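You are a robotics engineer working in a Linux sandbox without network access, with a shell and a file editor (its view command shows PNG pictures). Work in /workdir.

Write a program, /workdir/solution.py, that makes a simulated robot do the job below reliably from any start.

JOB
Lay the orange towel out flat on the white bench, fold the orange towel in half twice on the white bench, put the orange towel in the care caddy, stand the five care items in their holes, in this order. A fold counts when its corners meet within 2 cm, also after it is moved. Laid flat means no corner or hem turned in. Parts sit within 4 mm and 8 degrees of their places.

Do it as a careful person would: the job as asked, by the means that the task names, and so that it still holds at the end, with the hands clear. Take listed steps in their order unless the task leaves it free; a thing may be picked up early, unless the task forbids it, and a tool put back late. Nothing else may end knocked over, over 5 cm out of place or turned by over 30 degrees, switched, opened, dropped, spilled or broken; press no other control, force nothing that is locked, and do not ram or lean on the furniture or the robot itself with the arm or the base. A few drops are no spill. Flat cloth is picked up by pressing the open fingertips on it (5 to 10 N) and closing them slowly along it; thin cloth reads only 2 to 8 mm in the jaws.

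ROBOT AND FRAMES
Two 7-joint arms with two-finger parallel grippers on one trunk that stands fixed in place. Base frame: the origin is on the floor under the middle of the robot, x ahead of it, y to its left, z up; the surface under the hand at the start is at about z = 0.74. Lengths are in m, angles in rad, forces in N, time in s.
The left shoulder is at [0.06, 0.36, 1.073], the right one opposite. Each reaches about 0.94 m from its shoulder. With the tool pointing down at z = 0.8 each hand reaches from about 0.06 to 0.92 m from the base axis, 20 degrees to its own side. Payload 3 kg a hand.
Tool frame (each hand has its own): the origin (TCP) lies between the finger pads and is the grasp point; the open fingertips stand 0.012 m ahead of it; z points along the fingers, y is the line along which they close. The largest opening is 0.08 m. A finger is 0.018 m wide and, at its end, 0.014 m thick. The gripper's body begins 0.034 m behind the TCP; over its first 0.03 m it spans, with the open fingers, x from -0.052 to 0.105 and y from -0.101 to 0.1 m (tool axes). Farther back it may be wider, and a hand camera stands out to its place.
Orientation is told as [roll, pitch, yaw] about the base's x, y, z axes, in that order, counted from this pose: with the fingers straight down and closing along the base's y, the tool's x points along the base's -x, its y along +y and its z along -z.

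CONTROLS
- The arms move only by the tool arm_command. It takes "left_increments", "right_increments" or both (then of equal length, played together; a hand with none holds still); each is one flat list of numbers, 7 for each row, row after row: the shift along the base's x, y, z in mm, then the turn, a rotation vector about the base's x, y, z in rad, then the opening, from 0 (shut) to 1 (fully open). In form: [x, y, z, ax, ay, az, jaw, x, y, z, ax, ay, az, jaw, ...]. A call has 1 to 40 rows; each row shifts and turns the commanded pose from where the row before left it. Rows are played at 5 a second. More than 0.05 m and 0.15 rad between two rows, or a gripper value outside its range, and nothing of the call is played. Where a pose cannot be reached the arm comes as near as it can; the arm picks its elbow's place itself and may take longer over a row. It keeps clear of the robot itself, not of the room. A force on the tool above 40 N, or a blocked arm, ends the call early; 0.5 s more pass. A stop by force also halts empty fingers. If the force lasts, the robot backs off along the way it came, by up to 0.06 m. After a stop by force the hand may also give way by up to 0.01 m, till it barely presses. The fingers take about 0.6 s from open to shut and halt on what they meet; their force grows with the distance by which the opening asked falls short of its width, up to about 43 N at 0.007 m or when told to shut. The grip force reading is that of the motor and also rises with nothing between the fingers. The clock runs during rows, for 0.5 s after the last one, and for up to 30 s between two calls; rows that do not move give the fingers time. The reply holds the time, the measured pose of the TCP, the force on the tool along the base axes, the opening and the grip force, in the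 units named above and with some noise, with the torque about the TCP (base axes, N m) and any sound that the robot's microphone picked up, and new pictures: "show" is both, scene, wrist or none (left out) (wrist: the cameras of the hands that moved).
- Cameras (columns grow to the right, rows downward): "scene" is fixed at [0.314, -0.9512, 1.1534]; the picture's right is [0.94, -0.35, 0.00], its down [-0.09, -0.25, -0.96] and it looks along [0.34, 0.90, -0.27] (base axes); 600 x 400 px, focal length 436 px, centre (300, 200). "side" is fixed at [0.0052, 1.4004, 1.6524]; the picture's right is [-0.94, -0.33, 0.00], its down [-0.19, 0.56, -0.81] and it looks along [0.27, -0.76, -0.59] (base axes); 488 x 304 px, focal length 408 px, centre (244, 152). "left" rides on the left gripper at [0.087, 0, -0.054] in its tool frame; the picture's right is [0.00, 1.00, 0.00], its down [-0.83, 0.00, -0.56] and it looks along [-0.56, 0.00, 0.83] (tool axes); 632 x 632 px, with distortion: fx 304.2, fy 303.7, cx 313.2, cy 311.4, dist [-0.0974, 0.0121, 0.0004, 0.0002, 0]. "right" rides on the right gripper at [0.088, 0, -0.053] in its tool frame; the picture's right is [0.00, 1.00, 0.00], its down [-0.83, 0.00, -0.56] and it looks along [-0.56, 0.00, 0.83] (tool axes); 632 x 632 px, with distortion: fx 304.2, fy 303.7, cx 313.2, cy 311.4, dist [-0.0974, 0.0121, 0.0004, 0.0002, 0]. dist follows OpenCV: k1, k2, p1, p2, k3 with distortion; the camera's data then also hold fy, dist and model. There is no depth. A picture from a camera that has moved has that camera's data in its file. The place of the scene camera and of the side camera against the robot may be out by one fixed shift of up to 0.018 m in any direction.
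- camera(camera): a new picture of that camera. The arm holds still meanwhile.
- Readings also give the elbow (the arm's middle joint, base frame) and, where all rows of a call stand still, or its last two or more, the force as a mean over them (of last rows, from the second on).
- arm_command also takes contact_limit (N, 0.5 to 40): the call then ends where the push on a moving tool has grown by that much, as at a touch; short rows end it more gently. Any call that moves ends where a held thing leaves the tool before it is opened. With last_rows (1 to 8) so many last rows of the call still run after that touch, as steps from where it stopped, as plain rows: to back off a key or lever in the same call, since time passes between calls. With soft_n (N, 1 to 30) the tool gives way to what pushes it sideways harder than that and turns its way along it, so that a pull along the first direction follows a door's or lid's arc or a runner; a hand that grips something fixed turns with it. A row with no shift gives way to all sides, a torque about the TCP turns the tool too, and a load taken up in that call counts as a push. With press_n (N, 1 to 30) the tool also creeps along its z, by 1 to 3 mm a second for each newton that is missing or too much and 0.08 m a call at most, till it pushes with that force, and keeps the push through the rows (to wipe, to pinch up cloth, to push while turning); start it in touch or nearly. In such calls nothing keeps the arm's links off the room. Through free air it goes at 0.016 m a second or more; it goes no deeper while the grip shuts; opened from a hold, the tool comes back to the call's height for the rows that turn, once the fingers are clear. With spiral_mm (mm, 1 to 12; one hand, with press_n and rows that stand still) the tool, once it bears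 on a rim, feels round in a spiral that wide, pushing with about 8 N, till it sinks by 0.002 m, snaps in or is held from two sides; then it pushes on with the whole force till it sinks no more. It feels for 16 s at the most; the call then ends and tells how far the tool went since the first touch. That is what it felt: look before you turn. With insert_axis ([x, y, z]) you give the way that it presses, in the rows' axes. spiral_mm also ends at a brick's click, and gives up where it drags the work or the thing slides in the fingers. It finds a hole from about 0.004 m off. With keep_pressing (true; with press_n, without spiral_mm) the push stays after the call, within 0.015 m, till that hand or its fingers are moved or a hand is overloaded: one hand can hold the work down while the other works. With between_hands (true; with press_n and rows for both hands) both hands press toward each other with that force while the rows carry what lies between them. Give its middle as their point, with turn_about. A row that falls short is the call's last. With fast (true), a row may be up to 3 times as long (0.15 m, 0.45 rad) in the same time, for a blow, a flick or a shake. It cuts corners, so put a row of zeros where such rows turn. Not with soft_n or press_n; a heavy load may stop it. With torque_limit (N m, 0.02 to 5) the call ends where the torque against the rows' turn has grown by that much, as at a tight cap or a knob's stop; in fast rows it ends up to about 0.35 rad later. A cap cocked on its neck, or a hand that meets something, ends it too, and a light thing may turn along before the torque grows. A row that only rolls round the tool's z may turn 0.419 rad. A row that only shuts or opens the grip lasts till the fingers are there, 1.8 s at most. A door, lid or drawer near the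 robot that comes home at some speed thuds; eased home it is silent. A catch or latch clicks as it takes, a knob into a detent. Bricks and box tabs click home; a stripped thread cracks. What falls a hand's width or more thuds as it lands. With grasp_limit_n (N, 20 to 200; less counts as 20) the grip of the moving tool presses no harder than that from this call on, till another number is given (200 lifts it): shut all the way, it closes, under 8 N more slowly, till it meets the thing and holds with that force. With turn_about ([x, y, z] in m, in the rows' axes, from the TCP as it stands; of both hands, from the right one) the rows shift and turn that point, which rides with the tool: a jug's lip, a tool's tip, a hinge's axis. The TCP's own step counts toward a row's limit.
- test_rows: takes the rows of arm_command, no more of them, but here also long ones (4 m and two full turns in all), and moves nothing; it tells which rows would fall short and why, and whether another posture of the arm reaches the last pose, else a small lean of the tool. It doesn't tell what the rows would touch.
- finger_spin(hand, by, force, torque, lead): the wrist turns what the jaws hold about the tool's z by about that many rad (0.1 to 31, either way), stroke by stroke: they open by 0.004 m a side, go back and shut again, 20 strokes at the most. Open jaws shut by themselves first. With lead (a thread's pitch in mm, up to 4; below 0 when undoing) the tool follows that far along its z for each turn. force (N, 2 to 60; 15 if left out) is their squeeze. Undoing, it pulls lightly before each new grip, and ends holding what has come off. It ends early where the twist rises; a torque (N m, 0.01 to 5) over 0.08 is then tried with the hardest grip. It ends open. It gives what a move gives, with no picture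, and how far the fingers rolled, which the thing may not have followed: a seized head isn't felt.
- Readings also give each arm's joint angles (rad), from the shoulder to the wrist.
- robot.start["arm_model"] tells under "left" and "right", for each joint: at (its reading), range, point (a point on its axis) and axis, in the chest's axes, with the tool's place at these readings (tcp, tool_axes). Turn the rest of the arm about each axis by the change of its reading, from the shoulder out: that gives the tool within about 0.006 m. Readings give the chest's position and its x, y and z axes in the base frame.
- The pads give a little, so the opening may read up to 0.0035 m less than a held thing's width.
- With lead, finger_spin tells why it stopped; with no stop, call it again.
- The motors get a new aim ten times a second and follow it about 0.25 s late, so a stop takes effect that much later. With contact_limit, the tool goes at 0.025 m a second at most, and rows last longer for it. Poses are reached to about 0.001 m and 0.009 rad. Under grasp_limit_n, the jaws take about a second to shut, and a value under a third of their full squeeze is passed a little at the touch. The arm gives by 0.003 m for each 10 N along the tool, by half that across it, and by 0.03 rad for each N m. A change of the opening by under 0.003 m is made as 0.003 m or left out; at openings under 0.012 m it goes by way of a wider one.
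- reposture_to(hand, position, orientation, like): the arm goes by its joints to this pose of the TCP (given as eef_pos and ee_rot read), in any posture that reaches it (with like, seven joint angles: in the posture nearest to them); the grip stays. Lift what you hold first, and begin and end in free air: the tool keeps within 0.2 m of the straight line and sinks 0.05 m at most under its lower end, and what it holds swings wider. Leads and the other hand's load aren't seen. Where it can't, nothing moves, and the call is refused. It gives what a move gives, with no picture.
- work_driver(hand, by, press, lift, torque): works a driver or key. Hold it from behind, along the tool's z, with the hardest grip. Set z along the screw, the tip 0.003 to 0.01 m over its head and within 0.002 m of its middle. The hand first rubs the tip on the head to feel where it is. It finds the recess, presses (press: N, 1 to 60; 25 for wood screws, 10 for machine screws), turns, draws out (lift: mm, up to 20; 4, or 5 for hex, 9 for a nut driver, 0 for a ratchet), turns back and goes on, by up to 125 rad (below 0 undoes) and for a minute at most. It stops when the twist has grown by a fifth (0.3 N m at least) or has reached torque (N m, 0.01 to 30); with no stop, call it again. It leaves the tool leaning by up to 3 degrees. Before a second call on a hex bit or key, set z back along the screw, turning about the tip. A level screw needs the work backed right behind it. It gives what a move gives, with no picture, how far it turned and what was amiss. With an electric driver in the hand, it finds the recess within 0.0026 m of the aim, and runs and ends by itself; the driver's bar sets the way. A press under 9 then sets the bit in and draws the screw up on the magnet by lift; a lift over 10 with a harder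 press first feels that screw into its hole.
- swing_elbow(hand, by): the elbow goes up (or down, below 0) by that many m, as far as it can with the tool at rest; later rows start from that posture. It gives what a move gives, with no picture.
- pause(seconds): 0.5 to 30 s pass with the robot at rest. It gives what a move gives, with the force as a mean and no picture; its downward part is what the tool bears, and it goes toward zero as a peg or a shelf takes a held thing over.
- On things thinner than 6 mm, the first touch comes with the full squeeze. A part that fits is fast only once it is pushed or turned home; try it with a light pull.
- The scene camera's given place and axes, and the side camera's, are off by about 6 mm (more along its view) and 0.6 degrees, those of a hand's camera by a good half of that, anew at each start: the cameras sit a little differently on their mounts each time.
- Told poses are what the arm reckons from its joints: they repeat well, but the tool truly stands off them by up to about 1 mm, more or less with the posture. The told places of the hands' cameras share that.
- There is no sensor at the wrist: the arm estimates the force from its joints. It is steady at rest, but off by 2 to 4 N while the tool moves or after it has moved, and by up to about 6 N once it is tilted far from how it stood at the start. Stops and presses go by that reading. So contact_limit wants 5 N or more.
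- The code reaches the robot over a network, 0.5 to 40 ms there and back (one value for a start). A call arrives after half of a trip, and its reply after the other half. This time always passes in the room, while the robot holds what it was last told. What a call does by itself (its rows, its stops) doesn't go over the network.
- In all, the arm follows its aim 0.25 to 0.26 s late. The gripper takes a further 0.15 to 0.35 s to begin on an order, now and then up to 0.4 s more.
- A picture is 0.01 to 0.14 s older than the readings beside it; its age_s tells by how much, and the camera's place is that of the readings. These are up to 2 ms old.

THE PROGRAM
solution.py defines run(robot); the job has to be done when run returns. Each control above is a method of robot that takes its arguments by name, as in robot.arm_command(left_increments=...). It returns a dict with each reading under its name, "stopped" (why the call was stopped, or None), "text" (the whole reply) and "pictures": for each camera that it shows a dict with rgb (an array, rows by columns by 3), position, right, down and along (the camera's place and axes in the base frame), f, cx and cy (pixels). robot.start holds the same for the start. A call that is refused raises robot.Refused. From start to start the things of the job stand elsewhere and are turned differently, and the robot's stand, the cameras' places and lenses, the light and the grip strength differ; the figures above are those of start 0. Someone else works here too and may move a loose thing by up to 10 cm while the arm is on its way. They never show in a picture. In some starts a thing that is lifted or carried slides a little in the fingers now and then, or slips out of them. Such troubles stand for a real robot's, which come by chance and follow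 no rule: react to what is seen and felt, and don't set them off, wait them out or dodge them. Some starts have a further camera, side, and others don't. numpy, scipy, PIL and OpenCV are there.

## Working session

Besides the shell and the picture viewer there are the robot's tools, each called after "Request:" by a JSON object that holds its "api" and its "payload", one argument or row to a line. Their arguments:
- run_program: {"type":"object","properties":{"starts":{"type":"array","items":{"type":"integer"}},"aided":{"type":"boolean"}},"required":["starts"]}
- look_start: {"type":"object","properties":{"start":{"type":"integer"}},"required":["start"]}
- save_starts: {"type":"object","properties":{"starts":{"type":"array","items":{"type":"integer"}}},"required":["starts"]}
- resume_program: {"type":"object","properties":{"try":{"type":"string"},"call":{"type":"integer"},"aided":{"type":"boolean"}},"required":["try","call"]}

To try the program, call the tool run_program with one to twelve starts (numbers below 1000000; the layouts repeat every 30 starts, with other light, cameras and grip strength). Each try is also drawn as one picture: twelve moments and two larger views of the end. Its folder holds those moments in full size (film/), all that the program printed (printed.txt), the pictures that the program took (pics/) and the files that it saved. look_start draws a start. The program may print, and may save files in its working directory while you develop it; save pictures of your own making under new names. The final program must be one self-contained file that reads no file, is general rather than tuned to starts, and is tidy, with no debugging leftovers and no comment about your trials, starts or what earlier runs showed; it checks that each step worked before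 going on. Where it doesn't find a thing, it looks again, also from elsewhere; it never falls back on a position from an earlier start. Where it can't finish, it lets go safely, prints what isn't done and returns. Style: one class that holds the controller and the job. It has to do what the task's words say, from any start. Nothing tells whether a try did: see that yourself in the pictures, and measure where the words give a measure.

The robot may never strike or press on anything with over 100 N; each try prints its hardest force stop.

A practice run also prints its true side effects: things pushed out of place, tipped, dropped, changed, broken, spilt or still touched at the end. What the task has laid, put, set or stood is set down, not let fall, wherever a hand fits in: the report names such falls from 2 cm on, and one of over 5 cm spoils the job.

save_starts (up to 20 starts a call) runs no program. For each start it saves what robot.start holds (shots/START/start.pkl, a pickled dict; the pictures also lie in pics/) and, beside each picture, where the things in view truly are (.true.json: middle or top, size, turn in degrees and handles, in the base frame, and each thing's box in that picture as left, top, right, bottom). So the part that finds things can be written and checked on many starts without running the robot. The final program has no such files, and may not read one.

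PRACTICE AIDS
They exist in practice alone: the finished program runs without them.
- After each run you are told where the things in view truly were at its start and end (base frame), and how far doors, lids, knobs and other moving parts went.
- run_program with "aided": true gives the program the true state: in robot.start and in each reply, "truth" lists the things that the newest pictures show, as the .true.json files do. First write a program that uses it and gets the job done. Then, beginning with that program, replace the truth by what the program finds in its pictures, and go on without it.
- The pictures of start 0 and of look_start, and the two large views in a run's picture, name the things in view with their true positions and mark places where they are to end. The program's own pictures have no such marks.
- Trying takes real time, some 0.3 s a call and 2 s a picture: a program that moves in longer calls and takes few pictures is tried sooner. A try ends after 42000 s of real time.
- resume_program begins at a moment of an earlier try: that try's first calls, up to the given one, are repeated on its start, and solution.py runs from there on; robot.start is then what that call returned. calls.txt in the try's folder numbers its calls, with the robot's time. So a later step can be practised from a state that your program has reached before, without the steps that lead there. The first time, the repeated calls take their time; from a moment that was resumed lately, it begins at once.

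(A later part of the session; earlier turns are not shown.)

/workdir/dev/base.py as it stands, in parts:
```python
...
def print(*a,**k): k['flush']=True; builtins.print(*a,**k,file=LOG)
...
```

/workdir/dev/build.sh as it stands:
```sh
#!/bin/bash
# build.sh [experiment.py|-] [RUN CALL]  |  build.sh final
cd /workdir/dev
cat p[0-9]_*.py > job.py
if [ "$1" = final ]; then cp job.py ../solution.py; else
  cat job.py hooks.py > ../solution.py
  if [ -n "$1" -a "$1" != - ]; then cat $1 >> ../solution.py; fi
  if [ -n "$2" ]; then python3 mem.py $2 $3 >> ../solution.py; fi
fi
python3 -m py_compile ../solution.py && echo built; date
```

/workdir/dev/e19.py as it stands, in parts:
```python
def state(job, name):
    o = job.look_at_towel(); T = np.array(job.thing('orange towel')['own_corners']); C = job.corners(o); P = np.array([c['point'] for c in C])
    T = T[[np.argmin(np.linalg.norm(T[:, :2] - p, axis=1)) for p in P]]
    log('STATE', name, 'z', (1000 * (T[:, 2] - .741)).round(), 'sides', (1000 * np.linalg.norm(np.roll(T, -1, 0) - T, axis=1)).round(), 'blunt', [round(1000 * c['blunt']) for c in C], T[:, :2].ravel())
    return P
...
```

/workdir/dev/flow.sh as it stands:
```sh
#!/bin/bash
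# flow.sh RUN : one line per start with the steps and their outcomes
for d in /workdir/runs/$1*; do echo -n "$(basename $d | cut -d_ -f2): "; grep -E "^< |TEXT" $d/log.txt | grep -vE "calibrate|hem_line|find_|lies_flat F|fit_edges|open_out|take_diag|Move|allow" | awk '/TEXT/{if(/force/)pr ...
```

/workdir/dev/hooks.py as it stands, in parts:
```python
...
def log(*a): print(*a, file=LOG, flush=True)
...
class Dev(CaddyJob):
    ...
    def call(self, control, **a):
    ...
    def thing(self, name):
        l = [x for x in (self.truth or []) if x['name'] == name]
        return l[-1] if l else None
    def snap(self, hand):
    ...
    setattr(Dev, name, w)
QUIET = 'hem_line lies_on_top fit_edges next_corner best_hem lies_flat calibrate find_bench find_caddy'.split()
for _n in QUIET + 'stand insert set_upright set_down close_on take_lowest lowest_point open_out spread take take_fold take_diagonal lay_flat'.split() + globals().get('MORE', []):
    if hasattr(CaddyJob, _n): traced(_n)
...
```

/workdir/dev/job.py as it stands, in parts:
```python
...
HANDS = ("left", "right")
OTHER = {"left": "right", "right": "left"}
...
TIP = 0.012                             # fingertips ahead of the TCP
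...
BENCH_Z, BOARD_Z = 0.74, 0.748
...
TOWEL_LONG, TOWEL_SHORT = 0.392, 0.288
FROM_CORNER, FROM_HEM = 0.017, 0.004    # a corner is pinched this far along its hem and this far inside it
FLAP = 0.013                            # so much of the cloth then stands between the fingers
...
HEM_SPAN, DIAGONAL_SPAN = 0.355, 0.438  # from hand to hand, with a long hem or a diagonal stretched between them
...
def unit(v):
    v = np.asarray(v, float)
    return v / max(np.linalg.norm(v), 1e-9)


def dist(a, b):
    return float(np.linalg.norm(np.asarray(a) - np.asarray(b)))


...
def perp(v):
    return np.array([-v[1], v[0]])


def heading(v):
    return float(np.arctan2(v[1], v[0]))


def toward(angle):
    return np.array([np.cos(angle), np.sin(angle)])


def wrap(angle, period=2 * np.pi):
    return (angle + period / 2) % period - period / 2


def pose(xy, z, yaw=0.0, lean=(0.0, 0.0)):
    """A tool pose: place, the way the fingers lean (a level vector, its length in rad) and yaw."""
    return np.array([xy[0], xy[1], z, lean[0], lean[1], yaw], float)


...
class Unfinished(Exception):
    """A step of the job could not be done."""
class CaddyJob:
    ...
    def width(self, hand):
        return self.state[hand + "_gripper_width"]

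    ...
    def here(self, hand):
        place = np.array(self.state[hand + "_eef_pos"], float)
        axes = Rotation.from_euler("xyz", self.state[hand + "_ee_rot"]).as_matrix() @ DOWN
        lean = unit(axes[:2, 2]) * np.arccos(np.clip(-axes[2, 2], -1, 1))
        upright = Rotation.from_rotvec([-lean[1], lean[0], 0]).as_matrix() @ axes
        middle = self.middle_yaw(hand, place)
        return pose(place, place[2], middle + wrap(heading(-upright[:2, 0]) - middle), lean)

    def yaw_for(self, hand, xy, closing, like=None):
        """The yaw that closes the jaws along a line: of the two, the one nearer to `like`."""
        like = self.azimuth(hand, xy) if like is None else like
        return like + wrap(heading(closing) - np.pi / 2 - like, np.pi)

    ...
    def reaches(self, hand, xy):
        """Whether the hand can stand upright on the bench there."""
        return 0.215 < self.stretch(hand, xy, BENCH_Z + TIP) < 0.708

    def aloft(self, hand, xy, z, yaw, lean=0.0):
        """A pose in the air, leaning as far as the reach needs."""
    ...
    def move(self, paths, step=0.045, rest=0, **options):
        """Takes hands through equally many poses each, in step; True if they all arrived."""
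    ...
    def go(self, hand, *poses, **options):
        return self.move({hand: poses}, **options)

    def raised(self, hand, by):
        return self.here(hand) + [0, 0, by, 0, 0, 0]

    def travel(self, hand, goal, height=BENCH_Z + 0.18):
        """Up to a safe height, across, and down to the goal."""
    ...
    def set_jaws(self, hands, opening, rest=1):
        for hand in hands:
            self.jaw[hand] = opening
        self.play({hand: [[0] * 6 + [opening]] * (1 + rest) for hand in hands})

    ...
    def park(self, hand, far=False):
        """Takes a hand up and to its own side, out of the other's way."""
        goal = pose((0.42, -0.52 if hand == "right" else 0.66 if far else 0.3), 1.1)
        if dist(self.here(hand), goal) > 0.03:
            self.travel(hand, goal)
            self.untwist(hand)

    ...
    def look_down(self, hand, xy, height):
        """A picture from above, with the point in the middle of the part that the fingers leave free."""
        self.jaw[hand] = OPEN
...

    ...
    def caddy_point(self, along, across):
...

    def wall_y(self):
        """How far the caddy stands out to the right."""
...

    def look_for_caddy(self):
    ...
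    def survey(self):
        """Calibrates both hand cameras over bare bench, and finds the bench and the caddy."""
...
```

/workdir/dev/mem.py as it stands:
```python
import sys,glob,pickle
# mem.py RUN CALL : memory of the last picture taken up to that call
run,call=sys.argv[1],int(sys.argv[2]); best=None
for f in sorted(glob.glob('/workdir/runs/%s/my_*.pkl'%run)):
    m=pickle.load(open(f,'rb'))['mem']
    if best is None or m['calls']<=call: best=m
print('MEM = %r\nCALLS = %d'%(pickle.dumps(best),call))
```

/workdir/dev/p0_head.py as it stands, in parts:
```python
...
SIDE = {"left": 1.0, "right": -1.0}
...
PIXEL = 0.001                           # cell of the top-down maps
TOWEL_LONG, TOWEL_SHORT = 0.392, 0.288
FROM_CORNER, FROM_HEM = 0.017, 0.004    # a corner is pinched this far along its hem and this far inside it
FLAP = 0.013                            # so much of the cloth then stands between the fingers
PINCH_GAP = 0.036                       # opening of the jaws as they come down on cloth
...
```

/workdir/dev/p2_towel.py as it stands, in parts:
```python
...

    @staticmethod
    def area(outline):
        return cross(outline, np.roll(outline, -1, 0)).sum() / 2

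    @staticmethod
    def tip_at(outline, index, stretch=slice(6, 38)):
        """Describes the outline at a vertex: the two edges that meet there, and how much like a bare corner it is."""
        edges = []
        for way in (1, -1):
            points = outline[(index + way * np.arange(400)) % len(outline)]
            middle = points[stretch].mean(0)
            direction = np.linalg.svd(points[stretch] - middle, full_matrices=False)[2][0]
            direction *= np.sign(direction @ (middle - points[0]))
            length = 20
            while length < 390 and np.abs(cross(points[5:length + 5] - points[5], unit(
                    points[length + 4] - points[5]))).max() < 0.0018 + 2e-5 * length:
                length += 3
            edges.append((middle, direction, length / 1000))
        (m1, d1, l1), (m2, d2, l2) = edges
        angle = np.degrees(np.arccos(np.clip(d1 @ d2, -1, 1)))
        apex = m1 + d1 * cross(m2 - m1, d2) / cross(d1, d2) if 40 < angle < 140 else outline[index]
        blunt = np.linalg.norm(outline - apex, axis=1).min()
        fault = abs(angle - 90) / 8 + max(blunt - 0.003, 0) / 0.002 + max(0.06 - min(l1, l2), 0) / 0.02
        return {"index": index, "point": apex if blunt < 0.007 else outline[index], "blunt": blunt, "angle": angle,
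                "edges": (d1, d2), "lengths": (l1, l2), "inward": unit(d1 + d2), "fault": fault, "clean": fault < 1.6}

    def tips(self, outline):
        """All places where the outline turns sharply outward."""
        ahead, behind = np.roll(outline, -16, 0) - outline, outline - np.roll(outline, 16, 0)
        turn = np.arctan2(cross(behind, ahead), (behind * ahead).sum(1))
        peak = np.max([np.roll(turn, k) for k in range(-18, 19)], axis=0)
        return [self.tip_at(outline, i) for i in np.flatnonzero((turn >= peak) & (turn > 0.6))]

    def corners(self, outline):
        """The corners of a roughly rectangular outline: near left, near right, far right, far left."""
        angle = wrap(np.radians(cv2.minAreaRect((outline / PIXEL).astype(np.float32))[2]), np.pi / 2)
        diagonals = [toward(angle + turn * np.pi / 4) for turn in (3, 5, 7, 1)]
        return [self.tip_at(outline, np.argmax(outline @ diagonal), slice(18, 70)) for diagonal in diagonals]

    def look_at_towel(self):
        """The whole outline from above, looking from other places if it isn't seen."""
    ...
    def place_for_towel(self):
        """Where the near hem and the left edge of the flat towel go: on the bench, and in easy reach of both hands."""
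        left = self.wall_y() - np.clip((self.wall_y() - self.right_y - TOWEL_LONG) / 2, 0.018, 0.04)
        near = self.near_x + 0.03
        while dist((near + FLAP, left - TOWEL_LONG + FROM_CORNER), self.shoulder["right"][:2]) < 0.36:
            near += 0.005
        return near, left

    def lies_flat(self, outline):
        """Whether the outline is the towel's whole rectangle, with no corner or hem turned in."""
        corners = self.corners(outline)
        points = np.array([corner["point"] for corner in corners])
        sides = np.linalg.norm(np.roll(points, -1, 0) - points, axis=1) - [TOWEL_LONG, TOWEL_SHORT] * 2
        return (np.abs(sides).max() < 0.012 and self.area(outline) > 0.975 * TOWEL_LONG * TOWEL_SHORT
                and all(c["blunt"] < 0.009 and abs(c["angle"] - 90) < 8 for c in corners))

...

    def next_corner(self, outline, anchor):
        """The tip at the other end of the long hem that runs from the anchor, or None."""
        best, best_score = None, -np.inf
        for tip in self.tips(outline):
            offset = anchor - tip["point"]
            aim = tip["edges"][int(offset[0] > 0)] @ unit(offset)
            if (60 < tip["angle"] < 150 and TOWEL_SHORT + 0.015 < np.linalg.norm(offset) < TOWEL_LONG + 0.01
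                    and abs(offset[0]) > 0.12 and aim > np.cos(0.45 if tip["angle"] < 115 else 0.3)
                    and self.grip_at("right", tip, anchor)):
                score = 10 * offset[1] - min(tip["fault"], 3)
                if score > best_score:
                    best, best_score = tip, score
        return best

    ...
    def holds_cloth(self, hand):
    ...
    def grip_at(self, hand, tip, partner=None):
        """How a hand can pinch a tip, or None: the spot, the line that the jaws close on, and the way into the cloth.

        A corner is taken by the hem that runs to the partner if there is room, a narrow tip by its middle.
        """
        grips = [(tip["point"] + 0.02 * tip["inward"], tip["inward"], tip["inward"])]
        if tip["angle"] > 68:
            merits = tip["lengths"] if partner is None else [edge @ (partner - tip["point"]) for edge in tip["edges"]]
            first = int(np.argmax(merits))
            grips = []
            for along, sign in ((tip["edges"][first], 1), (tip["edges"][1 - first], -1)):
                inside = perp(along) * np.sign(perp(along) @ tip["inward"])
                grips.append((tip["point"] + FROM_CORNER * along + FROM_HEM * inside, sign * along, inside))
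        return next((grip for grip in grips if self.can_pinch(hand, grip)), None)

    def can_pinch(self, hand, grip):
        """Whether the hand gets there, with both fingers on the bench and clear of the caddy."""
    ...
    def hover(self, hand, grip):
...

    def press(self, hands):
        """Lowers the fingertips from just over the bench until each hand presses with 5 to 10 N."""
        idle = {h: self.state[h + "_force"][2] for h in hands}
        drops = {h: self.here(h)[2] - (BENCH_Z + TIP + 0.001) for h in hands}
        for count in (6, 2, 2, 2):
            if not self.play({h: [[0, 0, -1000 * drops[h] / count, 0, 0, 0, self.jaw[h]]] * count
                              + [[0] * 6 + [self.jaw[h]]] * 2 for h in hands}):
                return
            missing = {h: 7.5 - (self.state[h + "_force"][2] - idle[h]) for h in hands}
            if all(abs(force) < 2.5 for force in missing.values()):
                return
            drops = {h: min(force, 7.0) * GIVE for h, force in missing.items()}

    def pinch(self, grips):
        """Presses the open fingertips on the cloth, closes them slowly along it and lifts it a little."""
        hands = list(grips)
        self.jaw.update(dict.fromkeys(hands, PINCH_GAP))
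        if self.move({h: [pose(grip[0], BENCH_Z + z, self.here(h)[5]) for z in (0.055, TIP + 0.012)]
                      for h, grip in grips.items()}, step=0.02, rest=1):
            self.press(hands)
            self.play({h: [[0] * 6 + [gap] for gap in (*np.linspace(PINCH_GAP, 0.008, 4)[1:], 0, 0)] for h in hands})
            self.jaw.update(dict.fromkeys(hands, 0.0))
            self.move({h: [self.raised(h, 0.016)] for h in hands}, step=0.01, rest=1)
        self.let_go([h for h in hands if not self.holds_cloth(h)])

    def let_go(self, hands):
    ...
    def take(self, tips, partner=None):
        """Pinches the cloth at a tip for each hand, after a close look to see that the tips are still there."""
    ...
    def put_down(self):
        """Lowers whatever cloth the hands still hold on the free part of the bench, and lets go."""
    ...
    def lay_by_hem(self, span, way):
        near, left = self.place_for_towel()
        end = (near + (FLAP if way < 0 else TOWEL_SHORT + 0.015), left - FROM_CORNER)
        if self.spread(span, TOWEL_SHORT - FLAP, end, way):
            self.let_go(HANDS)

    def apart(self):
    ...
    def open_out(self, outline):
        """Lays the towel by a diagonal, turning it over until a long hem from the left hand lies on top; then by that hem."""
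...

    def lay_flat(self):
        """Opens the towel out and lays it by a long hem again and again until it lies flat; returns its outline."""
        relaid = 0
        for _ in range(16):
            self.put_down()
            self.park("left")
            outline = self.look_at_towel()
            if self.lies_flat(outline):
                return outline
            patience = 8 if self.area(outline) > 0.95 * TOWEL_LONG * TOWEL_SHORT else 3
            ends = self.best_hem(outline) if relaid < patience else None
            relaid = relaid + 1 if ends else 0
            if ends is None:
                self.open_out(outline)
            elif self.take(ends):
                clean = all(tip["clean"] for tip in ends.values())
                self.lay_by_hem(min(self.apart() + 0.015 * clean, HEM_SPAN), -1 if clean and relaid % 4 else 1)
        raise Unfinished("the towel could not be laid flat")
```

View /workdir/v/a.png

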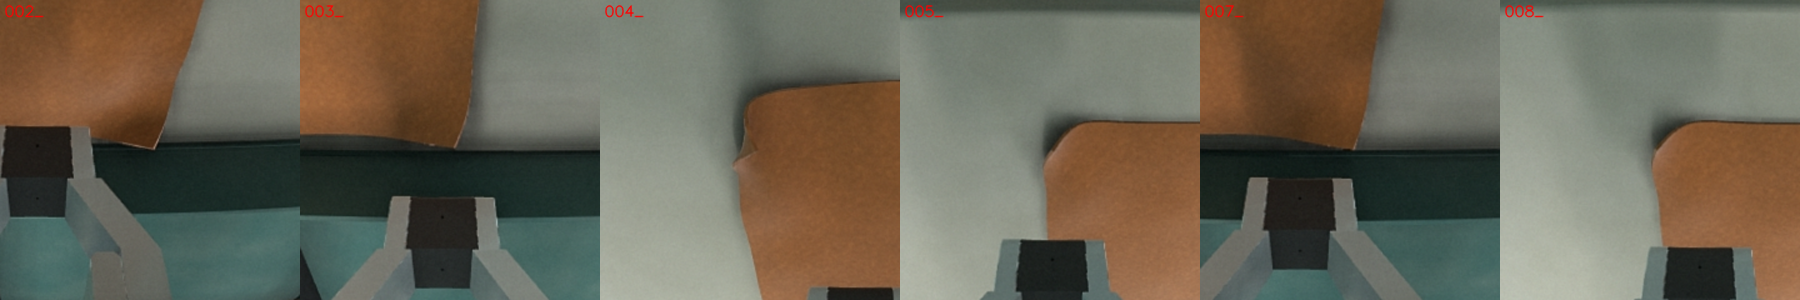

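```bash
cd /workdir/dev; python3 - <<'E'
s=open('p2_towel.py').read()
s=s.replace('''"edges": (d1, d2), "lengths": (l1, l2), "inward": unit(d1 + d2), "fault": fault, "clean": fault < 1.6}''',
'''"apex": apex, "edges": (d1, d2), "lengths": (l1, l2), "inward": unit(d1 + d2), "fault": fault,
                "clean": blunt < 0.009 and abs(angle - 90) < 11}''')
s=s.replace('''        diagonals = [toward(angle + turn * np.pi / 4) for turn in (3, 5, 7, 1)]
''','''        diagonals = [toward(angle + turn) for turn in (np.pi - 0.6, np.pi + 0.6, -0.6, 0.6)]
''')
s=s.replace('self.shoulder["right"][:2]) < 0.36','self.shoulder["right"][:2]) < 0.34')
a=s.index('    def lies_flat('); b=s.index('    def next_corner(')
s=s[:a]+'''    def openness(self, outline):
        return self.area(outline) / (TOWEL_LONG * TOWEL_SHORT)

    def lies_flat(self, outline, slack=1.0):
        """Whether the outline is the towel's whole rectangle, with no corner or hem turned in."""
        corners = self.corners(outline)
        points = np.array([corner["point"] for corner in corners])
        sides = np.linalg.norm(np.roll(points, -1, 0) - points, axis=1) - [TOWEL_LONG, TOWEL_SHORT] * 2
        return (np.abs(sides).max() < 0.012 * slack and self.openness(outline) > 0.995 - 0.012 * slack
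                and all(c["blunt"] < 0.008 * slack and abs(c["angle"] - 90) < 8 * slack for c in corners))

    def near_hem(self, outline):
        """The ends of the near long hem, one for each hand, if the towel is open enough to be taken by it."""
        ends = dict(zip(HANDS, self.corners(outline)))
        if self.openness(outline) > 0.75 and dist(ends["left"]["point"], ends["right"]["point"]) > TOWEL_LONG - 0.09:
            if all(self.grip_at(h, ends[h], ends[OTHER[h]]["point"]) for h in HANDS):
                return ends
        return None

'''+s[b:]
s=s.replace('''                grips.append((tip["point"] + FROM_CORNER * along + FROM_HEM * inside, sign * along, inside))
''','''                grips += [(tip["point"] + (FROM_CORNER + more) * along + FROM_HEM * inside, sign * along, inside)
                          for more in (0.0, 0.008, 0.016, 0.024)]
''')
s=s.replace("(FLAP if way < 0 else TOWEL_SHORT + 0.015)","(FLAP if way < 0 else TOWEL_SHORT - FLAP)")
a=s.index('    def lay_flat(')
s=s[:a]+'''    def smooth(self, corners, layers=1):
        """Brushes corners down and outward with the shut fingers of the right hand, just clear of the cloth."""
        z = BENCH_Z + TIP + 0.0015 + 0.0025 * layers
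        self.jaw["right"] = 0.0
        for corner in corners:
            end = corner["apex"] if corner["blunt"] < 0.025 else corner["point"]
            end = np.array([end[0], min(end[1] + 0.004 * corner["inward"][1], self.wall_y() - 0.028)])
            start = end + 0.065 * corner["inward"]
            yaw = self.yaw_for("right", end, self.caddy["along"], 1.0)
            if self.reaches("right", end) and self.travel("right", pose(start, z + 0.012, yaw), BENCH_Z + 0.075):
                self.go("right", pose(start, z, yaw), pose(end, z, yaw), pose(end, z + 0.012, yaw), step=0.012)

    def lay_flat(self):
        """Opens the towel out and lays it by a long hem again and again until it lies flat; returns its outline."""
        relaid, way = 0, 1
        for _ in range(20):
            self.put_down()
            self.park("left")
            outline = self.look_at_towel()
            if self.lies_flat(outline, 2.5):
                self.smooth(self.corners(outline))
                outline = self.look_at_towel()
                if self.lies_flat(outline) and self.near_hem(outline):
                    return outline
            ends = self.near_hem(outline) if relaid < (9 if self.openness(outline) > 0.95 else 4) else None
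            relaid = relaid + 1 if ends else 0
            if ends is None:
                self.open_out(outline)
                way = 1
            elif self.take(ends):
                clean = all(tip["clean"] for tip in ends.values())
                way = -1 if clean and (way > 0 or self.openness(outline) > 0.97 and relaid % 3) else 1
                self.lay_by_hem(min(self.apart() + 0.015 * clean, HEM_SPAN), way)
        raise Unfinished("the towel could not be laid flat")

'''
open('p2_towel.py','w').write(s)
open('p3_fold.py','w').write('''    # ------------------------------------------------------------------ folding and stowing

    def fold_path(self, start, goal, marks):
        """Carries the hands to fractions of the way from start to goal, at heights over the bench."""
        self.move({h: [self.aloft(h, start[h][:2] + part * (goal[h][:2] - start[h][:2]), BENCH_Z + TIP + z,
                                  start[h][5] + part * (goal[h][2] - start[h][5])) for part, z in marks] for h in goal}, step=0.02)
        return all(self.holds_cloth(h) for h in goal)

    def sweep_off(self, hands, way, height):
        """Opens the hands just over the cloth and brushes the hem that stood between their fingers down flat."""
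        at = {h: self.here(h) for h in hands}
        self.move({h: [self.aloft(h, at[h], BENCH_Z + TIP + height, at[h][5])] for h in hands}, step=0.02)
        self.set_jaws(hands, 0.022)
        self.move({h: [self.aloft(h, at[h][:2] + 0.04 * way, BENCH_Z + TIP + z, at[h][5]) for z in (height, 0.08)]
                   for h in hands}, step=0.012)

    def corner_now(self, hand, corner):
        """Where a corner on the bench lies by a picture from where the hand stands."""
        outline = self.outline(self.snap(hand), corner["apex"], 0.1)
        if outline is not None:
            near = np.flatnonzero(np.linalg.norm(outline - corner["apex"], axis=1) < 0.04)
            if len(near):
                seen = self.tip_at(outline, near[np.argmin(outline[near] @ corner["inward"])], slice(20, 55))
                if abs(seen["angle"] - 90) < 15 and dist(seen["apex"], corner["apex"]) < 0.035:
                    return seen["apex"]
        return corner["apex"]

    def fold_lengthwise(self, outline):
        """Both hands carry the near hem over to the far one."""
        near, far = self.near_hem(outline), dict(zip(HANDS, self.corners(outline)[:1:-1]))
        grips = {h: self.grip_at(h, near[h], near[OTHER[h]]["point"]) for h in HANDS}
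        if not self.take(near):
            return False
        start, target = {h: self.here(h) for h in HANDS}, {h: far[h]["apex"] for h in HANDS}
        for marks in (((0.15, 0.06), (0.5, 0.11), (0.8, 0.07), (0.86, 0.05)), ((1.0, 0.012),)):
            if len(marks) == 1:
                target = {h: self.corner_now(h, far[h]) for h in HANDS}
            along = unit(target["left"] - target["right"])
            way = -perp(along)
            goal = {h: np.r_[target[h] + (grips[h][0] - near[h]["point"]) @ along * along - FLAP * way,
                             start[h][5] + wrap(heading(along) - start[h][5], np.pi)] for h in HANDS}
            if not self.fold_path(start, goal, marks):
                return False
        self.sweep_off(HANDS, way, 0.007)
        return True

''')
k=open('hooks.py').read()
k=k.replace("QUIET = 'hem_line","QUIET = 'near_hem corner_now hem_line").replace("take take_fold ","take take_fold smooth fold_lengthwise fold_across stow drag_to_edge take_end ")
k+='''def tstate(job, name, cam='right'):
    if cam: job.call('camera', camera=cam)
    t = job.thing('orange towel')
    if not t: return
    T = np.array(t['own_corners']); job.T0 = getattr(job, 'T0', None)
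    if name == 'flat':
        job.T0 = [np.argmax(T[:, :2] @ d) for d in ([-1, 1], [-1, -1], [1, -1], [1, 1])]
    T = T[job.T0 or [0, 1, 2, 3]]; m = lambda a, b: '%s=%.0f' % ((1000 * (T[a] - T[b])).round().astype(int), 1000 * dist(T[a], T[b]))
    log('STATE', name, 'L', m(0, 3), 'R', m(1, 2), 'in', m(1, 0), 'out', m(2, 3), 'z', (1000 * (T[:, 2] - .741)).round().astype(int), 'w %.1f %.1f' % (1000 * job.width('left'), 1000 * job.width('right')), '|', T[:, :2].ravel())
'''
open('hooks.py','w').write(k)
E
sed -i 's/n=="best_hem"/n=="near_hem"/' flow.sh
cat > e20.py <<'E'
def experiment(job):
    o = job.look_at_towel(); job.smooth(job.corners(o)); o = job.look_at_towel(); tstate(job, 'flat', None); log(job.lies_flat(o))
    fp = Dev.fold_path
    def w(self, start, goal, marks):
        if len(marks) > 1: tstate(self, 'held')
        r = fp(self, start, goal, marks); tstate(self, 'carried'); return r
    Dev.fold_path = w
    job.fold_lengthwise(o); job.snap('left'); job.snap('right'); tstate(job, 'fold1', None)
    job.park('left'); job.look_at_towel()
E
./build.sh e20.py 041_start25 130
```

```text
built
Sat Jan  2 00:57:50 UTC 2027
```

Request:
{"api": "resume_program", "payload": {
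  "try": "041_start25",
  "call": 130,
  "aided": true
}}

```text
start 25: the program ran to its end; ended at 364 s after 38 calls; force stops 0; side effects: none; picture: runs/043_start25/film.png
truly, at the start (base frame, m): orange towel middle [0.447, -0.17, 0.76], its own corners [[0.515, -0.263, 0.762], [0.46, -0.236, 0.742], [0.502, -0.021, 0.746], [0.396, -0.209, 0.741]], 20% lying open; white bench top [0.64, 0.179, 0.74], turned 90.0 degrees; care caddy top [0.415, 0.154, 0.744], turned 90.0 degrees; green solution bottle middle [0.492, 0.349, 0.794], turned -90.0 degrees; mini whitener bottle middle [0.296, 0.355, 0.788], turned 101.0 degrees; round dauber brush middle [0.552, 0.349, 0.79], turned -90.0 degrees; suede eraser middle [0.428, 0.349, 0.779], turned -90.0 degrees; cedar block middle [0.366, 0.349, 0.775], turned -90.0 degrees; stock board middle [0.43, 0.349, 0.744], turned -90.0 degrees; care caddy middle [0.445, 0.154, 0.758], turned -90.0 degrees; folded grey shorts middle [0.436, 0.579, 0.764], turned -89.0 degrees; folded black shorts middle [0.428, 0.576, 0.748], turned -91.0 degrees; blue work shorts middle [0.863, 0.533, 0.768], its own corners (two of the hem, then the upper outer ends) [[0.907, 0.486, 0.741], [0.894, 0.594, 0.741], [0.912, 0.584, 0.764], [0.95, 0.531, 0.743]], the middle of its top edge [0.869, 0.623, 0.776], 24% lying open
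truly, at the end (base frame, m): orange towel middle [0.655, -0.165, 0.743], its own corners [[0.727, 0.034, 0.741], [0.734, 0.024, 0.741], [0.705, -0.365, 0.742], [0.718, -0.359, 0.751]], 50% lying open; white bench top [0.64, 0.179, 0.74], turned 90.0 degrees; care caddy top [0.415, 0.154, 0.744], turned 90.0 degrees; green solution bottle middle [0.492, 0.349, 0.794], turned -90.0 degrees; mini whitener bottle middle [0.296, 0.355, 0.788], turned 101.0 degrees; round dauber brush middle [0.552, 0.349, 0.79], turned -90.0 degrees; suede eraser middle [0.428, 0.349, 0.779], turned -90.0 degrees; cedar block middle [0.366, 0.349, 0.775], turned -90.0 degrees; stock board middle [0.43, 0.349, 0.744], turned -90.0 degrees; care caddy middle [0.445, 0.154, 0.758], turned -90.0 degrees; folded grey shorts middle [0.436, 0.579, 0.764], turned -89.0 degrees
```

```bash
cd /workdir/dev; grep -E "STATE|^<|TEXT|^True|^False" /workdir/runs/043_start25/log.txt | cut -c1-220; grep -B1 "STATE carried" /workdir/runs/043_start25/log.txt | head -0; grep -E "^ +#(15[0-9]|16[0-9]) " /workdir/runs/043_start25/log.txt | sed 's/ Q .*//' | cut -c1-200; python3 show.py 4 440 '043*/my_*corner_now.pkl' '043*/my_*experiment.pkl'
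```

```text
< smooth None t=312 #140 real=34
STATE flat L [-284   -6   17]=285 R [-291   -6  -13]=291 in [ -13 -388  -17]=389 out [  -6 -388   13]=388 z [17  0 13  0] w 45.2 80.0 | [ 0.458  0.019  0.445 -0.369  0.736 -0.363  0.742  0.025]
< lies_flat True
True
< near_hem {left: tip[0.456 0.027] a91 f1.5 l0.392/0.290, right: tip[ 0.447 -0.366] a92 f0.2 l0.296/0.392}
< take True t=338 #152 real=81
STATE held L [-264  -19   28]=266 R [-278   -4   -5]=278 in [ -16 -378  -21]=379 out [  -2 -393   12]=393 z [28  7 12  0] w 1.9 1.3 | [ 0.459  0.014  0.443 -0.364  0.721 -0.36   0.723  0.033]
STATE carried L [-30 -24  64]=75 R [-33  -3  36]=49 in [  -5 -371  -15]=371 out [  -2 -392   13]=392 z [64 49 13  0] w 1.9 1.3 | [ 0.693  0.008  0.688 -0.363  0.721 -0.36   0.723  0.032]
< corner_now [0.721 0.031]
< corner_now [ 0.723 -0.365]
STATE carried L [-16 -19  26]=36 R [-19  -3  -5]=20 in [  -3 -380  -21]=381 out [   0 -396   10]=396 z [26  5 10  0] w 1.9 1.3 | [ 0.708  0.017  0.705 -0.363  0.724 -0.36   0.724  0.036]
< fold_lengthwise True t=354 #162 real=130
STATE fold1 L [  7 -10   0]=12 R [-13  -6  -9]=17 in [ -29 -389    1]=390 out [  -9 -393   10]=393 z [ 0  1 10  0] w 21.9 22.2 | [ 0.734  0.024  0.705 -0.365  0.718 -0.359  0.727  0.034]
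      #150 t=330.2 l[ 0.46   0.01   0.753  0.004 -0.002 -1.627] F[-1.0, 0.7, 7.2] w0.0361 g0 r[ 0.449 -0.352  0.754  0.006 -0.002  1.594] F[-0.7, 0.0, 8.2] w0.0353 g0 
      #151 t=336.9 l[ 0.459  0.01   0.753  0.002 -0.005 -1.628] F[0.7, -0.6, 6.9] w0.0080 g3 r[ 0.45  -0.352  0.754  0.011  0.003  1.6  ] F[0.6, -0.9, 12.9] w0.0027 g30 
      #152 t=338.5 l[ 0.459  0.011  0.766 -0.    -0.003 -1.628] F[0.6, -0.9, -1.6] w0.0019 g22 r[ 0.448 -0.352  0.766  0.005  0.     1.601] F[-0.3, -0.1, 0.8] w0.0013 g30 
      #154 t=342.5 l[ 0.693  0.004  0.803 -0.003 -0.002 -1.588] F[-0.3, -1.5, -1.1] w0.0019 g21 r[ 0.69  -0.349  0.803  0.002 -0.002  1.566] F[-0.8, 0.9, 0.9] w0.0013 g30 
      #158 t=343.7 l[ 0.708  0.013  0.764  0.     0.    -1.562] F[-0.8, -1.1, -1.6] w0.0019 g21 r[ 0.709 -0.349  0.764  0.    -0.002  1.574] F[0.8, 0.3, 2.1] w0.0013 g30 
      #160 t=344.4 l[ 0.709  0.013  0.761  0.     0.    -1.564] F[-0.5, -1.2, 3.2] w0.0019 g21 r[ 0.709 -0.349  0.759  0.     0.     1.574] F[1.0, 0.7, 4.7] w0.0013 g30 
      #161 t=351.1 l[ 0.709  0.013  0.762 -0.002  0.002 -1.562] F[-0.7, -0.4, -2.2] w0.0219 g0 r[ 0.708 -0.349  0.758  0.     0.     1.574] F[0.6, 0.4, 1.8] w0.0222 g0 
      #162 t=354.0 l[ 0.748  0.014  0.828  0.058 -0.023 -1.561] F[0.1, -0.3, -2.3] w0.0219 g0 r[ 0.75  -0.348  0.832  0.     0.     1.574] F[-0.6, -0.8, 0.1] w0.0222 g0 
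      #165 t=357.7 l[ 0.419  0.3    1.1    0.002 -0.002 -0.004] F[0.9, -1.5, -1.6] w0.0219 g0 
      #166 t=361.5 r[ 0.579 -0.188  1.191 -0.299  0.004 -0.002] F[-0.5, -1.2, 1.3] w0.0800 g0 
      #167 t=363.9 r[ 0.579 -0.188  1.191 -0.297  0.003 -0.004] F[-1.1, 0.2, -0.3] w0.0800 g0 {'hand': 'right', 'position': [0.5786, -0.1876, 1.191], 'orientation': [0.003, 0.299, -0.002], 'like': [0.
7
```

View /workdir/v/a.png

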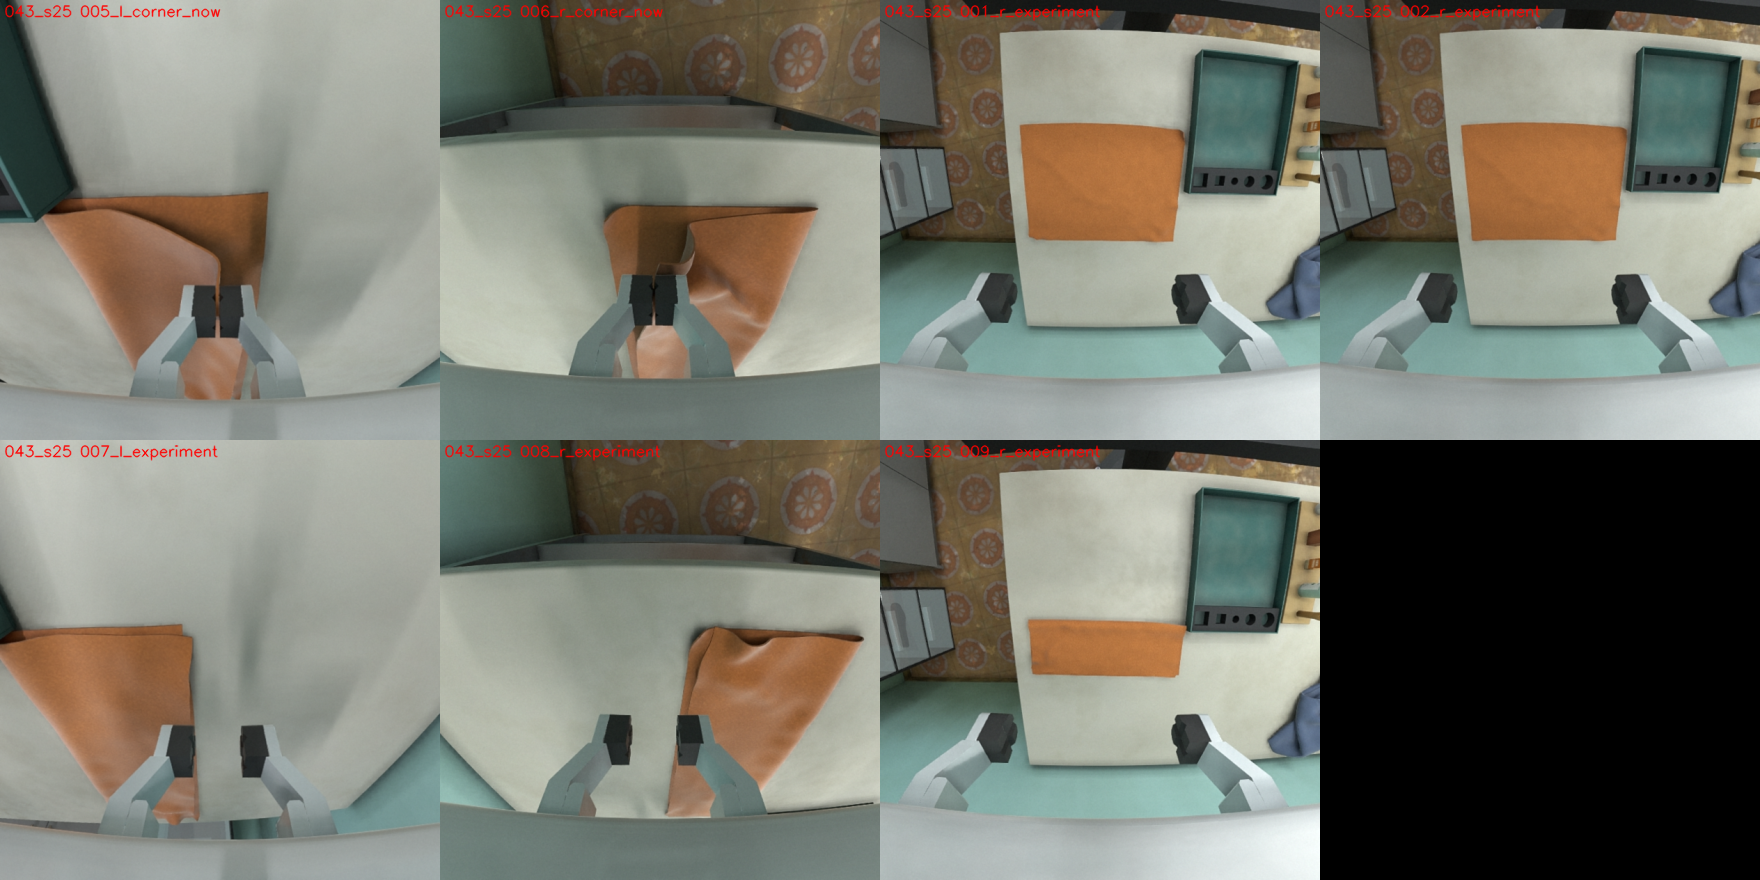

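```bash
cd /workdir/dev; python3 - <<'E'
s=open('p2_towel.py').read()
s=s.replace('''    def press(self, hands):
        """Lowers the fingertips from just over the bench until each hand presses with 5 to 10 N."""
''','''    def press(self, hands, layers=1):
        """Lowers the fingertips from just over the cloth until each hand presses with 5 to 10 N."""
''').replace("(BENCH_Z + TIP + 0.001) for h in hands}","(BENCH_Z + TIP + LAYER * layers - 0.0005) for h in hands}")
s=s.replace('''(*np.linspace(PINCH_GAP, 0.008, 4)[1:], 0, 0)] for h in hands})
            self.jaw.update(dict.fromkeys(hands, 0.0))
''','''np.linspace(PINCH_GAP, 0.008, 4)[1:]] for h in hands})
            self.set_jaws(hands, 0.0)
''')
open('p2_towel.py','w').write(s)
h=open('p0_head.py').read()
h=h.replace('''FROM_CORNER, FROM_HEM =''','''LAYER = 0.0015                          # thickness of the cloth
OVERHANG = 0.032                        # a folded end juts this far over the bench's edge to be taken by its faces
FROM_CORNER, FROM_HEM =''')
open('p0_head.py','w').write(h)
open('p3_fold.py','a').write('''    @staticmethod
    def ends_of(outline):
        """The middles of the folded towel's right and left end, and its widths there."""
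        along = perp(toward(wrap(np.radians(cv2.minAreaRect((outline / PIXEL).astype(np.float32))[2]), np.pi / 2)))
        u, v = outline @ along, outline @ perp(along)
        middles, widths = [], []
        for depth in (u - u.min(), u.max() - u):
            sides = v[np.abs(depth - min(0.035, depth.max() / 2)) < 0.01]
            middle = (sides.max() + sides.min()) / 2
            end = u[(depth < depth.max() / 2) & (np.abs(v - middle) < 0.35 * np.ptp(sides))]
            middles.append((np.median(end) if len(end) else u[np.argmin(depth)]) * along + middle * perp(along))
            widths.append(np.ptp(sides))
        return *middles, widths

    def take_end(self, outline, layers):
        """Slides the folded towel until its right end juts over the bench's edge, and takes that end by its faces.

        Returns the middles of both ends as they then lie, or None.
        """
        right, left, _ = self.ends_of(outline)
        length = dist(right, left)
        for _ in range(4):
            way = unit(left - right)
            right, yaw = left - length * way, heading(-perp(way))
            pull = (right[1] - self.right_y + OVERHANG) / way[1]
            if abs(pull) < 0.006:
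                break
            spot = right + (0.065 - min(pull, 0)) * way
            self.jaw["right"] = PINCH_GAP
            self.travel("right", pose(spot, BENCH_Z + 0.07, yaw))
            if self.go("right", pose(spot, BENCH_Z + TIP + 0.012 + LAYER * layers, yaw), step=0.02, rest=1):
                self.press(["right"], layers)
                self.go("right", self.here("right") - np.r_[pull * way, 0, 0, 0, 0], step=0.008)
            self.go("right", self.raised("right", 0.06), step=0.02)
            right, left, _ = self.ends_of(self.look_at_towel())
        else:
            return None
        self.jaw["right"], lean = 0.05, 1.1 * way
        self.travel("right", pose(right - 0.05 * way, BENCH_Z + 0.1, yaw, lean))
        if self.go("right", pose(right - 0.04 * way, BENCH_Z + 0.011, yaw, lean), step=0.03):
            self.go("right", pose(right + 0.013 * way, BENCH_Z + 0.009, yaw, lean), step=0.01, contact_limit=10)
            self.set_jaws(["right"], 0.0)
        if self.holds_cloth("right") and self.width("right") > 0.002:
            return right, left
        self.set_jaws(["right"], 0.05)
        self.go("right", *(pose(right - 0.05 * way, BENCH_Z + z, yaw, lean) for z in (0.011, 0.15)), step=0.03)
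        return None

    def fold_across(self, outline):
        """The right hand carries the right end of the strip over to the left one."""
        ends = self.take_end(outline, 2)
        if ends is None:
            return False
        (right, left), at = ends, self.here("right")
        way = unit(left - right)
        flap = (at[:2] - right) @ way + TIP - 0.003
        self.go("right", pose(at[:2] + 0.025 * way, BENCH_Z + 0.06, at[5], 0.6 * way), step=0.015)
        goal = {"right": np.r_[left - flap * way, at[5]]}
        if not self.fold_path({"right": at}, goal, ((0.17, 0.09), (0.5, 0.15), (0.8, 0.09), (0.86, 0.06), (1.0, 0.016))):
            return False
        self.sweep_off(["right"], way, 0.011)
        return True

    def stow(self, outline):
        """Lifts the packet by its fold, trails it over the rack and lays it in the caddy's compartment."""
        self.look_for_caddy()
        self.park("left", far=True)
        ends = self.take_end(outline, 4)
        if ends is None:
            return False
        at, way, along = self.here("right"), unit(ends[1] - ends[0]), self.caddy["along"]
        self.go("right", *(pose(at[:2] + shift * way, BENCH_Z + z, at[5], lean * way)
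                           for shift, z, lean in ((0.0, 0.06, 0.7), (0.04, 0.16, 0.2), (0.12, 0.26, 0.0))), step=0.02)
        for marks, step in ((((0.19, 0.26), (0.19, 0.205)), 0.025),
                            (((0.08, 0.18), (0.0, 0.12), (-0.075, 0.07), (-0.1, 0.06), (-0.095, 0.03)), 0.015)):
            if not self.holds_cloth("right"):
                return False
            self.go("right", *(self.aloft("right", self.caddy_point(s, 0), BENCH_Z + z, heading(perp(along)))
                               for s, z in marks), step=step, rest=3)
        self.set_jaws(["right"], 0.024)
        self.go("right", *(self.here("right") + np.r_[-0.02 * along, z, 0, 0, 0] for z in (0.0, 0.1)), step=0.012)
        return True

''')
E
cat > e21.py <<'E'
RNG = np.random.default_rng()
def truth_near(job):
    T = np.array(job.thing('orange towel')['own_corners'])[job.T0]
    return {'left': T[0], 'right': T[1]}, T
def cycles(job, n):
    for _ in range(n):
        near, T = truth_near(job); along = unit(near['left'][:2] - near['right'][:2]); way = -perp(along)
        par = {h: (RNG.choice([.008, .012, .017, .024]), RNG.choice([.014, .018, .022, .026])) for h in HANDS}
        G = lambda: {h: (near[h][:2] - SIDE[h] * par[h][0] * along + (par[h][1] - PINCH_GAP / 2) * way, -SIDE[h] * along, way) for h in HANDS}
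        g = G()
        if not all(job.can_pinch(h, g[h]) for h in HANDS):
            par['left'] = (.024, par['left'][1]); g = G()
            if not all(job.can_pinch(h, g[h]) for h in HANDS): return
        for h in HANDS:
            if dist(job.here(h)[:2], g[h][0]) > .04: job.hover(h, g[h])
        for h in HANDS: job.snap(h)
        sides = dist(T[0, :2], T[3, :2]), dist(T[1, :2], T[2, :2]), dist(T[0, :2], T[1, :2])
        job.pinch(g); H = [h for h in HANDS if job.holds_cloth(h)]; at = {h: job.here(h) for h in H}
        if H:
            job.move({h: [at[h] + np.r_[.03 * way, .04, 0, 0, 0]] for h in H}, step=.02)
            for h in H: job.snap(h)
        now = truth_near(job)[0]
        for i, h in enumerate(HANDS):
            d = now[h] - job.here(h)[:3]
            log('PINCH', h[0], '%.0f %.0f z0 %.0f side %.0f hem %.0f held %d w %.1f g %.0f off %.0f %.0f %.0f pic %d' % (1000 * par[h][0], 1000 * par[h][1], 1000 * (near[h][2] - .741), 1000 * sides[i], 1000 * sides[2], h in H, 1000 * job.width(h), job.state[h + '_gripper_force'], 1000 * d[:2] @ way, 1000 * SIDE[h] * d[:2] @ along, 1000 * d[2], job.n - (len(H) == 2 and i == 0)))
        if H:
            job.move({h: [at[h] + np.r_[.01 * way, .012, 0, 0, 0]] for h in H}, step=.02); job.let_go(H)
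        job.call('camera', camera='right'); near, T = truth_near(job)
        if min(dist(T[0, :2], T[3, :2]), dist(T[1, :2], T[2, :2])) < .278 or dist(T[0, :2], T[1, :2]) < .38:
            job.park('left'); job.smooth(job.corners(job.look_at_towel())[:2]); job.look_at_towel()
            near, T = truth_near(job)
            if min(dist(T[0, :2], T[3, :2]), dist(T[1, :2], T[2, :2])) < .27: return
def experiment(job):
    job.survey()
    orig = Dev.look_at_towel; cap = [560]
    def limited(self, *a):
        if self.state['time_s'] > cap[0]: raise Unfinished('time')
        return orig(self, *a)
    Dev.look_at_towel = limited
    o = job.lay_flat(); tstate(job, 'flat', None); t0 = job.state['time_s']; cap[0] = 900
    print('FLAT at', t0)
    cycles(job, int(np.clip((560 - t0) / 30, 0, 10)))
    if t0 < 530:
        o = job.lay_flat(); tstate(job, 'flat', None)
    fp = Dev.fold_path
    def w(self, start, goal, marks):
        r = fp(self, start, goal, marks); tstate(self, 'carried'); log('   TCP', *[self.here(h)[:3] for h in goal]); return r
    Dev.fold_path = w
    if not job.fold_lengthwise(o): return
    job.snap('left'); job.snap('right'); tstate(job, 'fold1', None)
    job.park('left'); o = job.look_at_towel(); log('ENDS', job.ends_of(o))
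    if not job.fold_across(o): return
    job.snap('right'); o = job.look_at_towel(); tstate(job, 'fold2', None); log('ENDS', job.ends_of(o))
    job.stow(o); job.look_down('right', job.caddy['middle'], 0.35); tstate(job, 'stowed', None)
E
cat > e20.py <<'E'
def experiment(job):
    job.T0 = [1, 2, 3, 0]
    job.park('left'); o = job.look_at_towel(); log('ENDS', job.ends_of(o)); tstate(job, 'fold1', None)
    if not job.fold_across(o): return
    job.snap('right'); o = job.look_at_towel(); tstate(job, 'fold2', None); log('ENDS', job.ends_of(o))
    job.stow(o); job.look_down('right', job.caddy['middle'], 0.35); tstate(job, 'stowed', None)
E
./build.sh e20.py 043_start25 164; tail -3 /workdir/runs/043_start25/calls.txt | cut -c1-150
```

```text
built
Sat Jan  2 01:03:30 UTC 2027
166 361.5 s arm_command
167 363.9 s reposture_to
168 363.9 s camera
```

```bash
cd /workdir/dev; python3 - <<'E'
s=open('e21.py').read()
a=s.index('    job.survey()'); b=s.index('    fp = Dev.fold_path')
open('e20.py','w').write(s[:a]+"    o = job.lay_flat(); tstate(job, 'flat', None); cycles(job, 1); o = job.lay_flat(); tstate(job, 'flat', None)\n"+s[b:])
E
./build.sh e20.py 041_start25 130
```

```text
built
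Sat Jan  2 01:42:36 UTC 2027
```

Request:
{"api": "resume_program", "payload": {
  "try": "041_start25",
  "call": 130,
  "aided": true
}}

```text
start 25: the program ran to its end; ended at 516 s after 116 calls; force stops 0; side effects: none; picture: runs/044_start25/film.png
truly, at the start (base frame, m): orange towel middle [0.447, -0.17, 0.76], its own corners [[0.515, -0.263, 0.762], [0.46, -0.236, 0.742], [0.502, -0.021, 0.746], [0.396, -0.209, 0.741]], 20% lying open; white bench top [0.64, 0.179, 0.74], turned 90.0 degrees; care caddy top [0.415, 0.154, 0.744], turned 90.0 degrees; green solution bottle middle [0.492, 0.349, 0.794], turned -90.0 degrees; mini whitener bottle middle [0.296, 0.355, 0.788], turned 101.0 degrees; round dauber brush middle [0.552, 0.349, 0.79], turned -90.0 degrees; suede eraser middle [0.428, 0.349, 0.779], turned -90.0 degrees; cedar block middle [0.366, 0.349, 0.775], turned -90.0 degrees; stock board middle [0.43, 0.349, 0.744], turned -90.0 degrees; care caddy middle [0.445, 0.154, 0.758], turned -90.0 degrees; folded grey shorts middle [0.436, 0.579, 0.764], turned -89.0 degrees; folded black shorts middle [0.428, 0.576, 0.748], turned -91.0 degrees; blue work shorts middle [0.863, 0.533, 0.768], its own corners (two of the hem, then the upper outer ends) [[0.907, 0.486, 0.741], [0.894, 0.594, 0.741], [0.912, 0.584, 0.764], [0.95, 0.531, 0.743]], the middle of its top edge [0.869, 0.623, 0.776], 24% lying open
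truly, at the end (base frame, m): orange towel middle [0.408, 0.155, 0.748], its own corners [[0.508, 0.22, 0.751], [0.504, 0.227, 0.751], [0.502, 0.218, 0.748], [0.497, 0.218, 0.746]], 26% lying open; white bench top [0.64, 0.179, 0.74], turned 90.0 degrees; care caddy top [0.415, 0.154, 0.744], turned 90.0 degrees; green solution bottle middle [0.492, 0.349, 0.794], turned -90.0 degrees; mini whitener bottle middle [0.296, 0.355, 0.788], turned 101.0 degrees; round dauber brush middle [0.552, 0.349, 0.79], turned -90.0 degrees; suede eraser middle [0.428, 0.349, 0.779], turned -90.0 degrees; cedar block middle [0.366, 0.349, 0.775], turned -90.0 degrees; care caddy middle [0.445, 0.154, 0.758], turned -90.0 degrees; folded grey shorts middle [0.436, 0.579, 0.764], turned -89.0 degrees; folded black shorts middle [0.428, 0.576, 0.748], turned -91.0 degrees; stock board middle [0.43, 0.349, 0.744], turned -90.0 degrees
```

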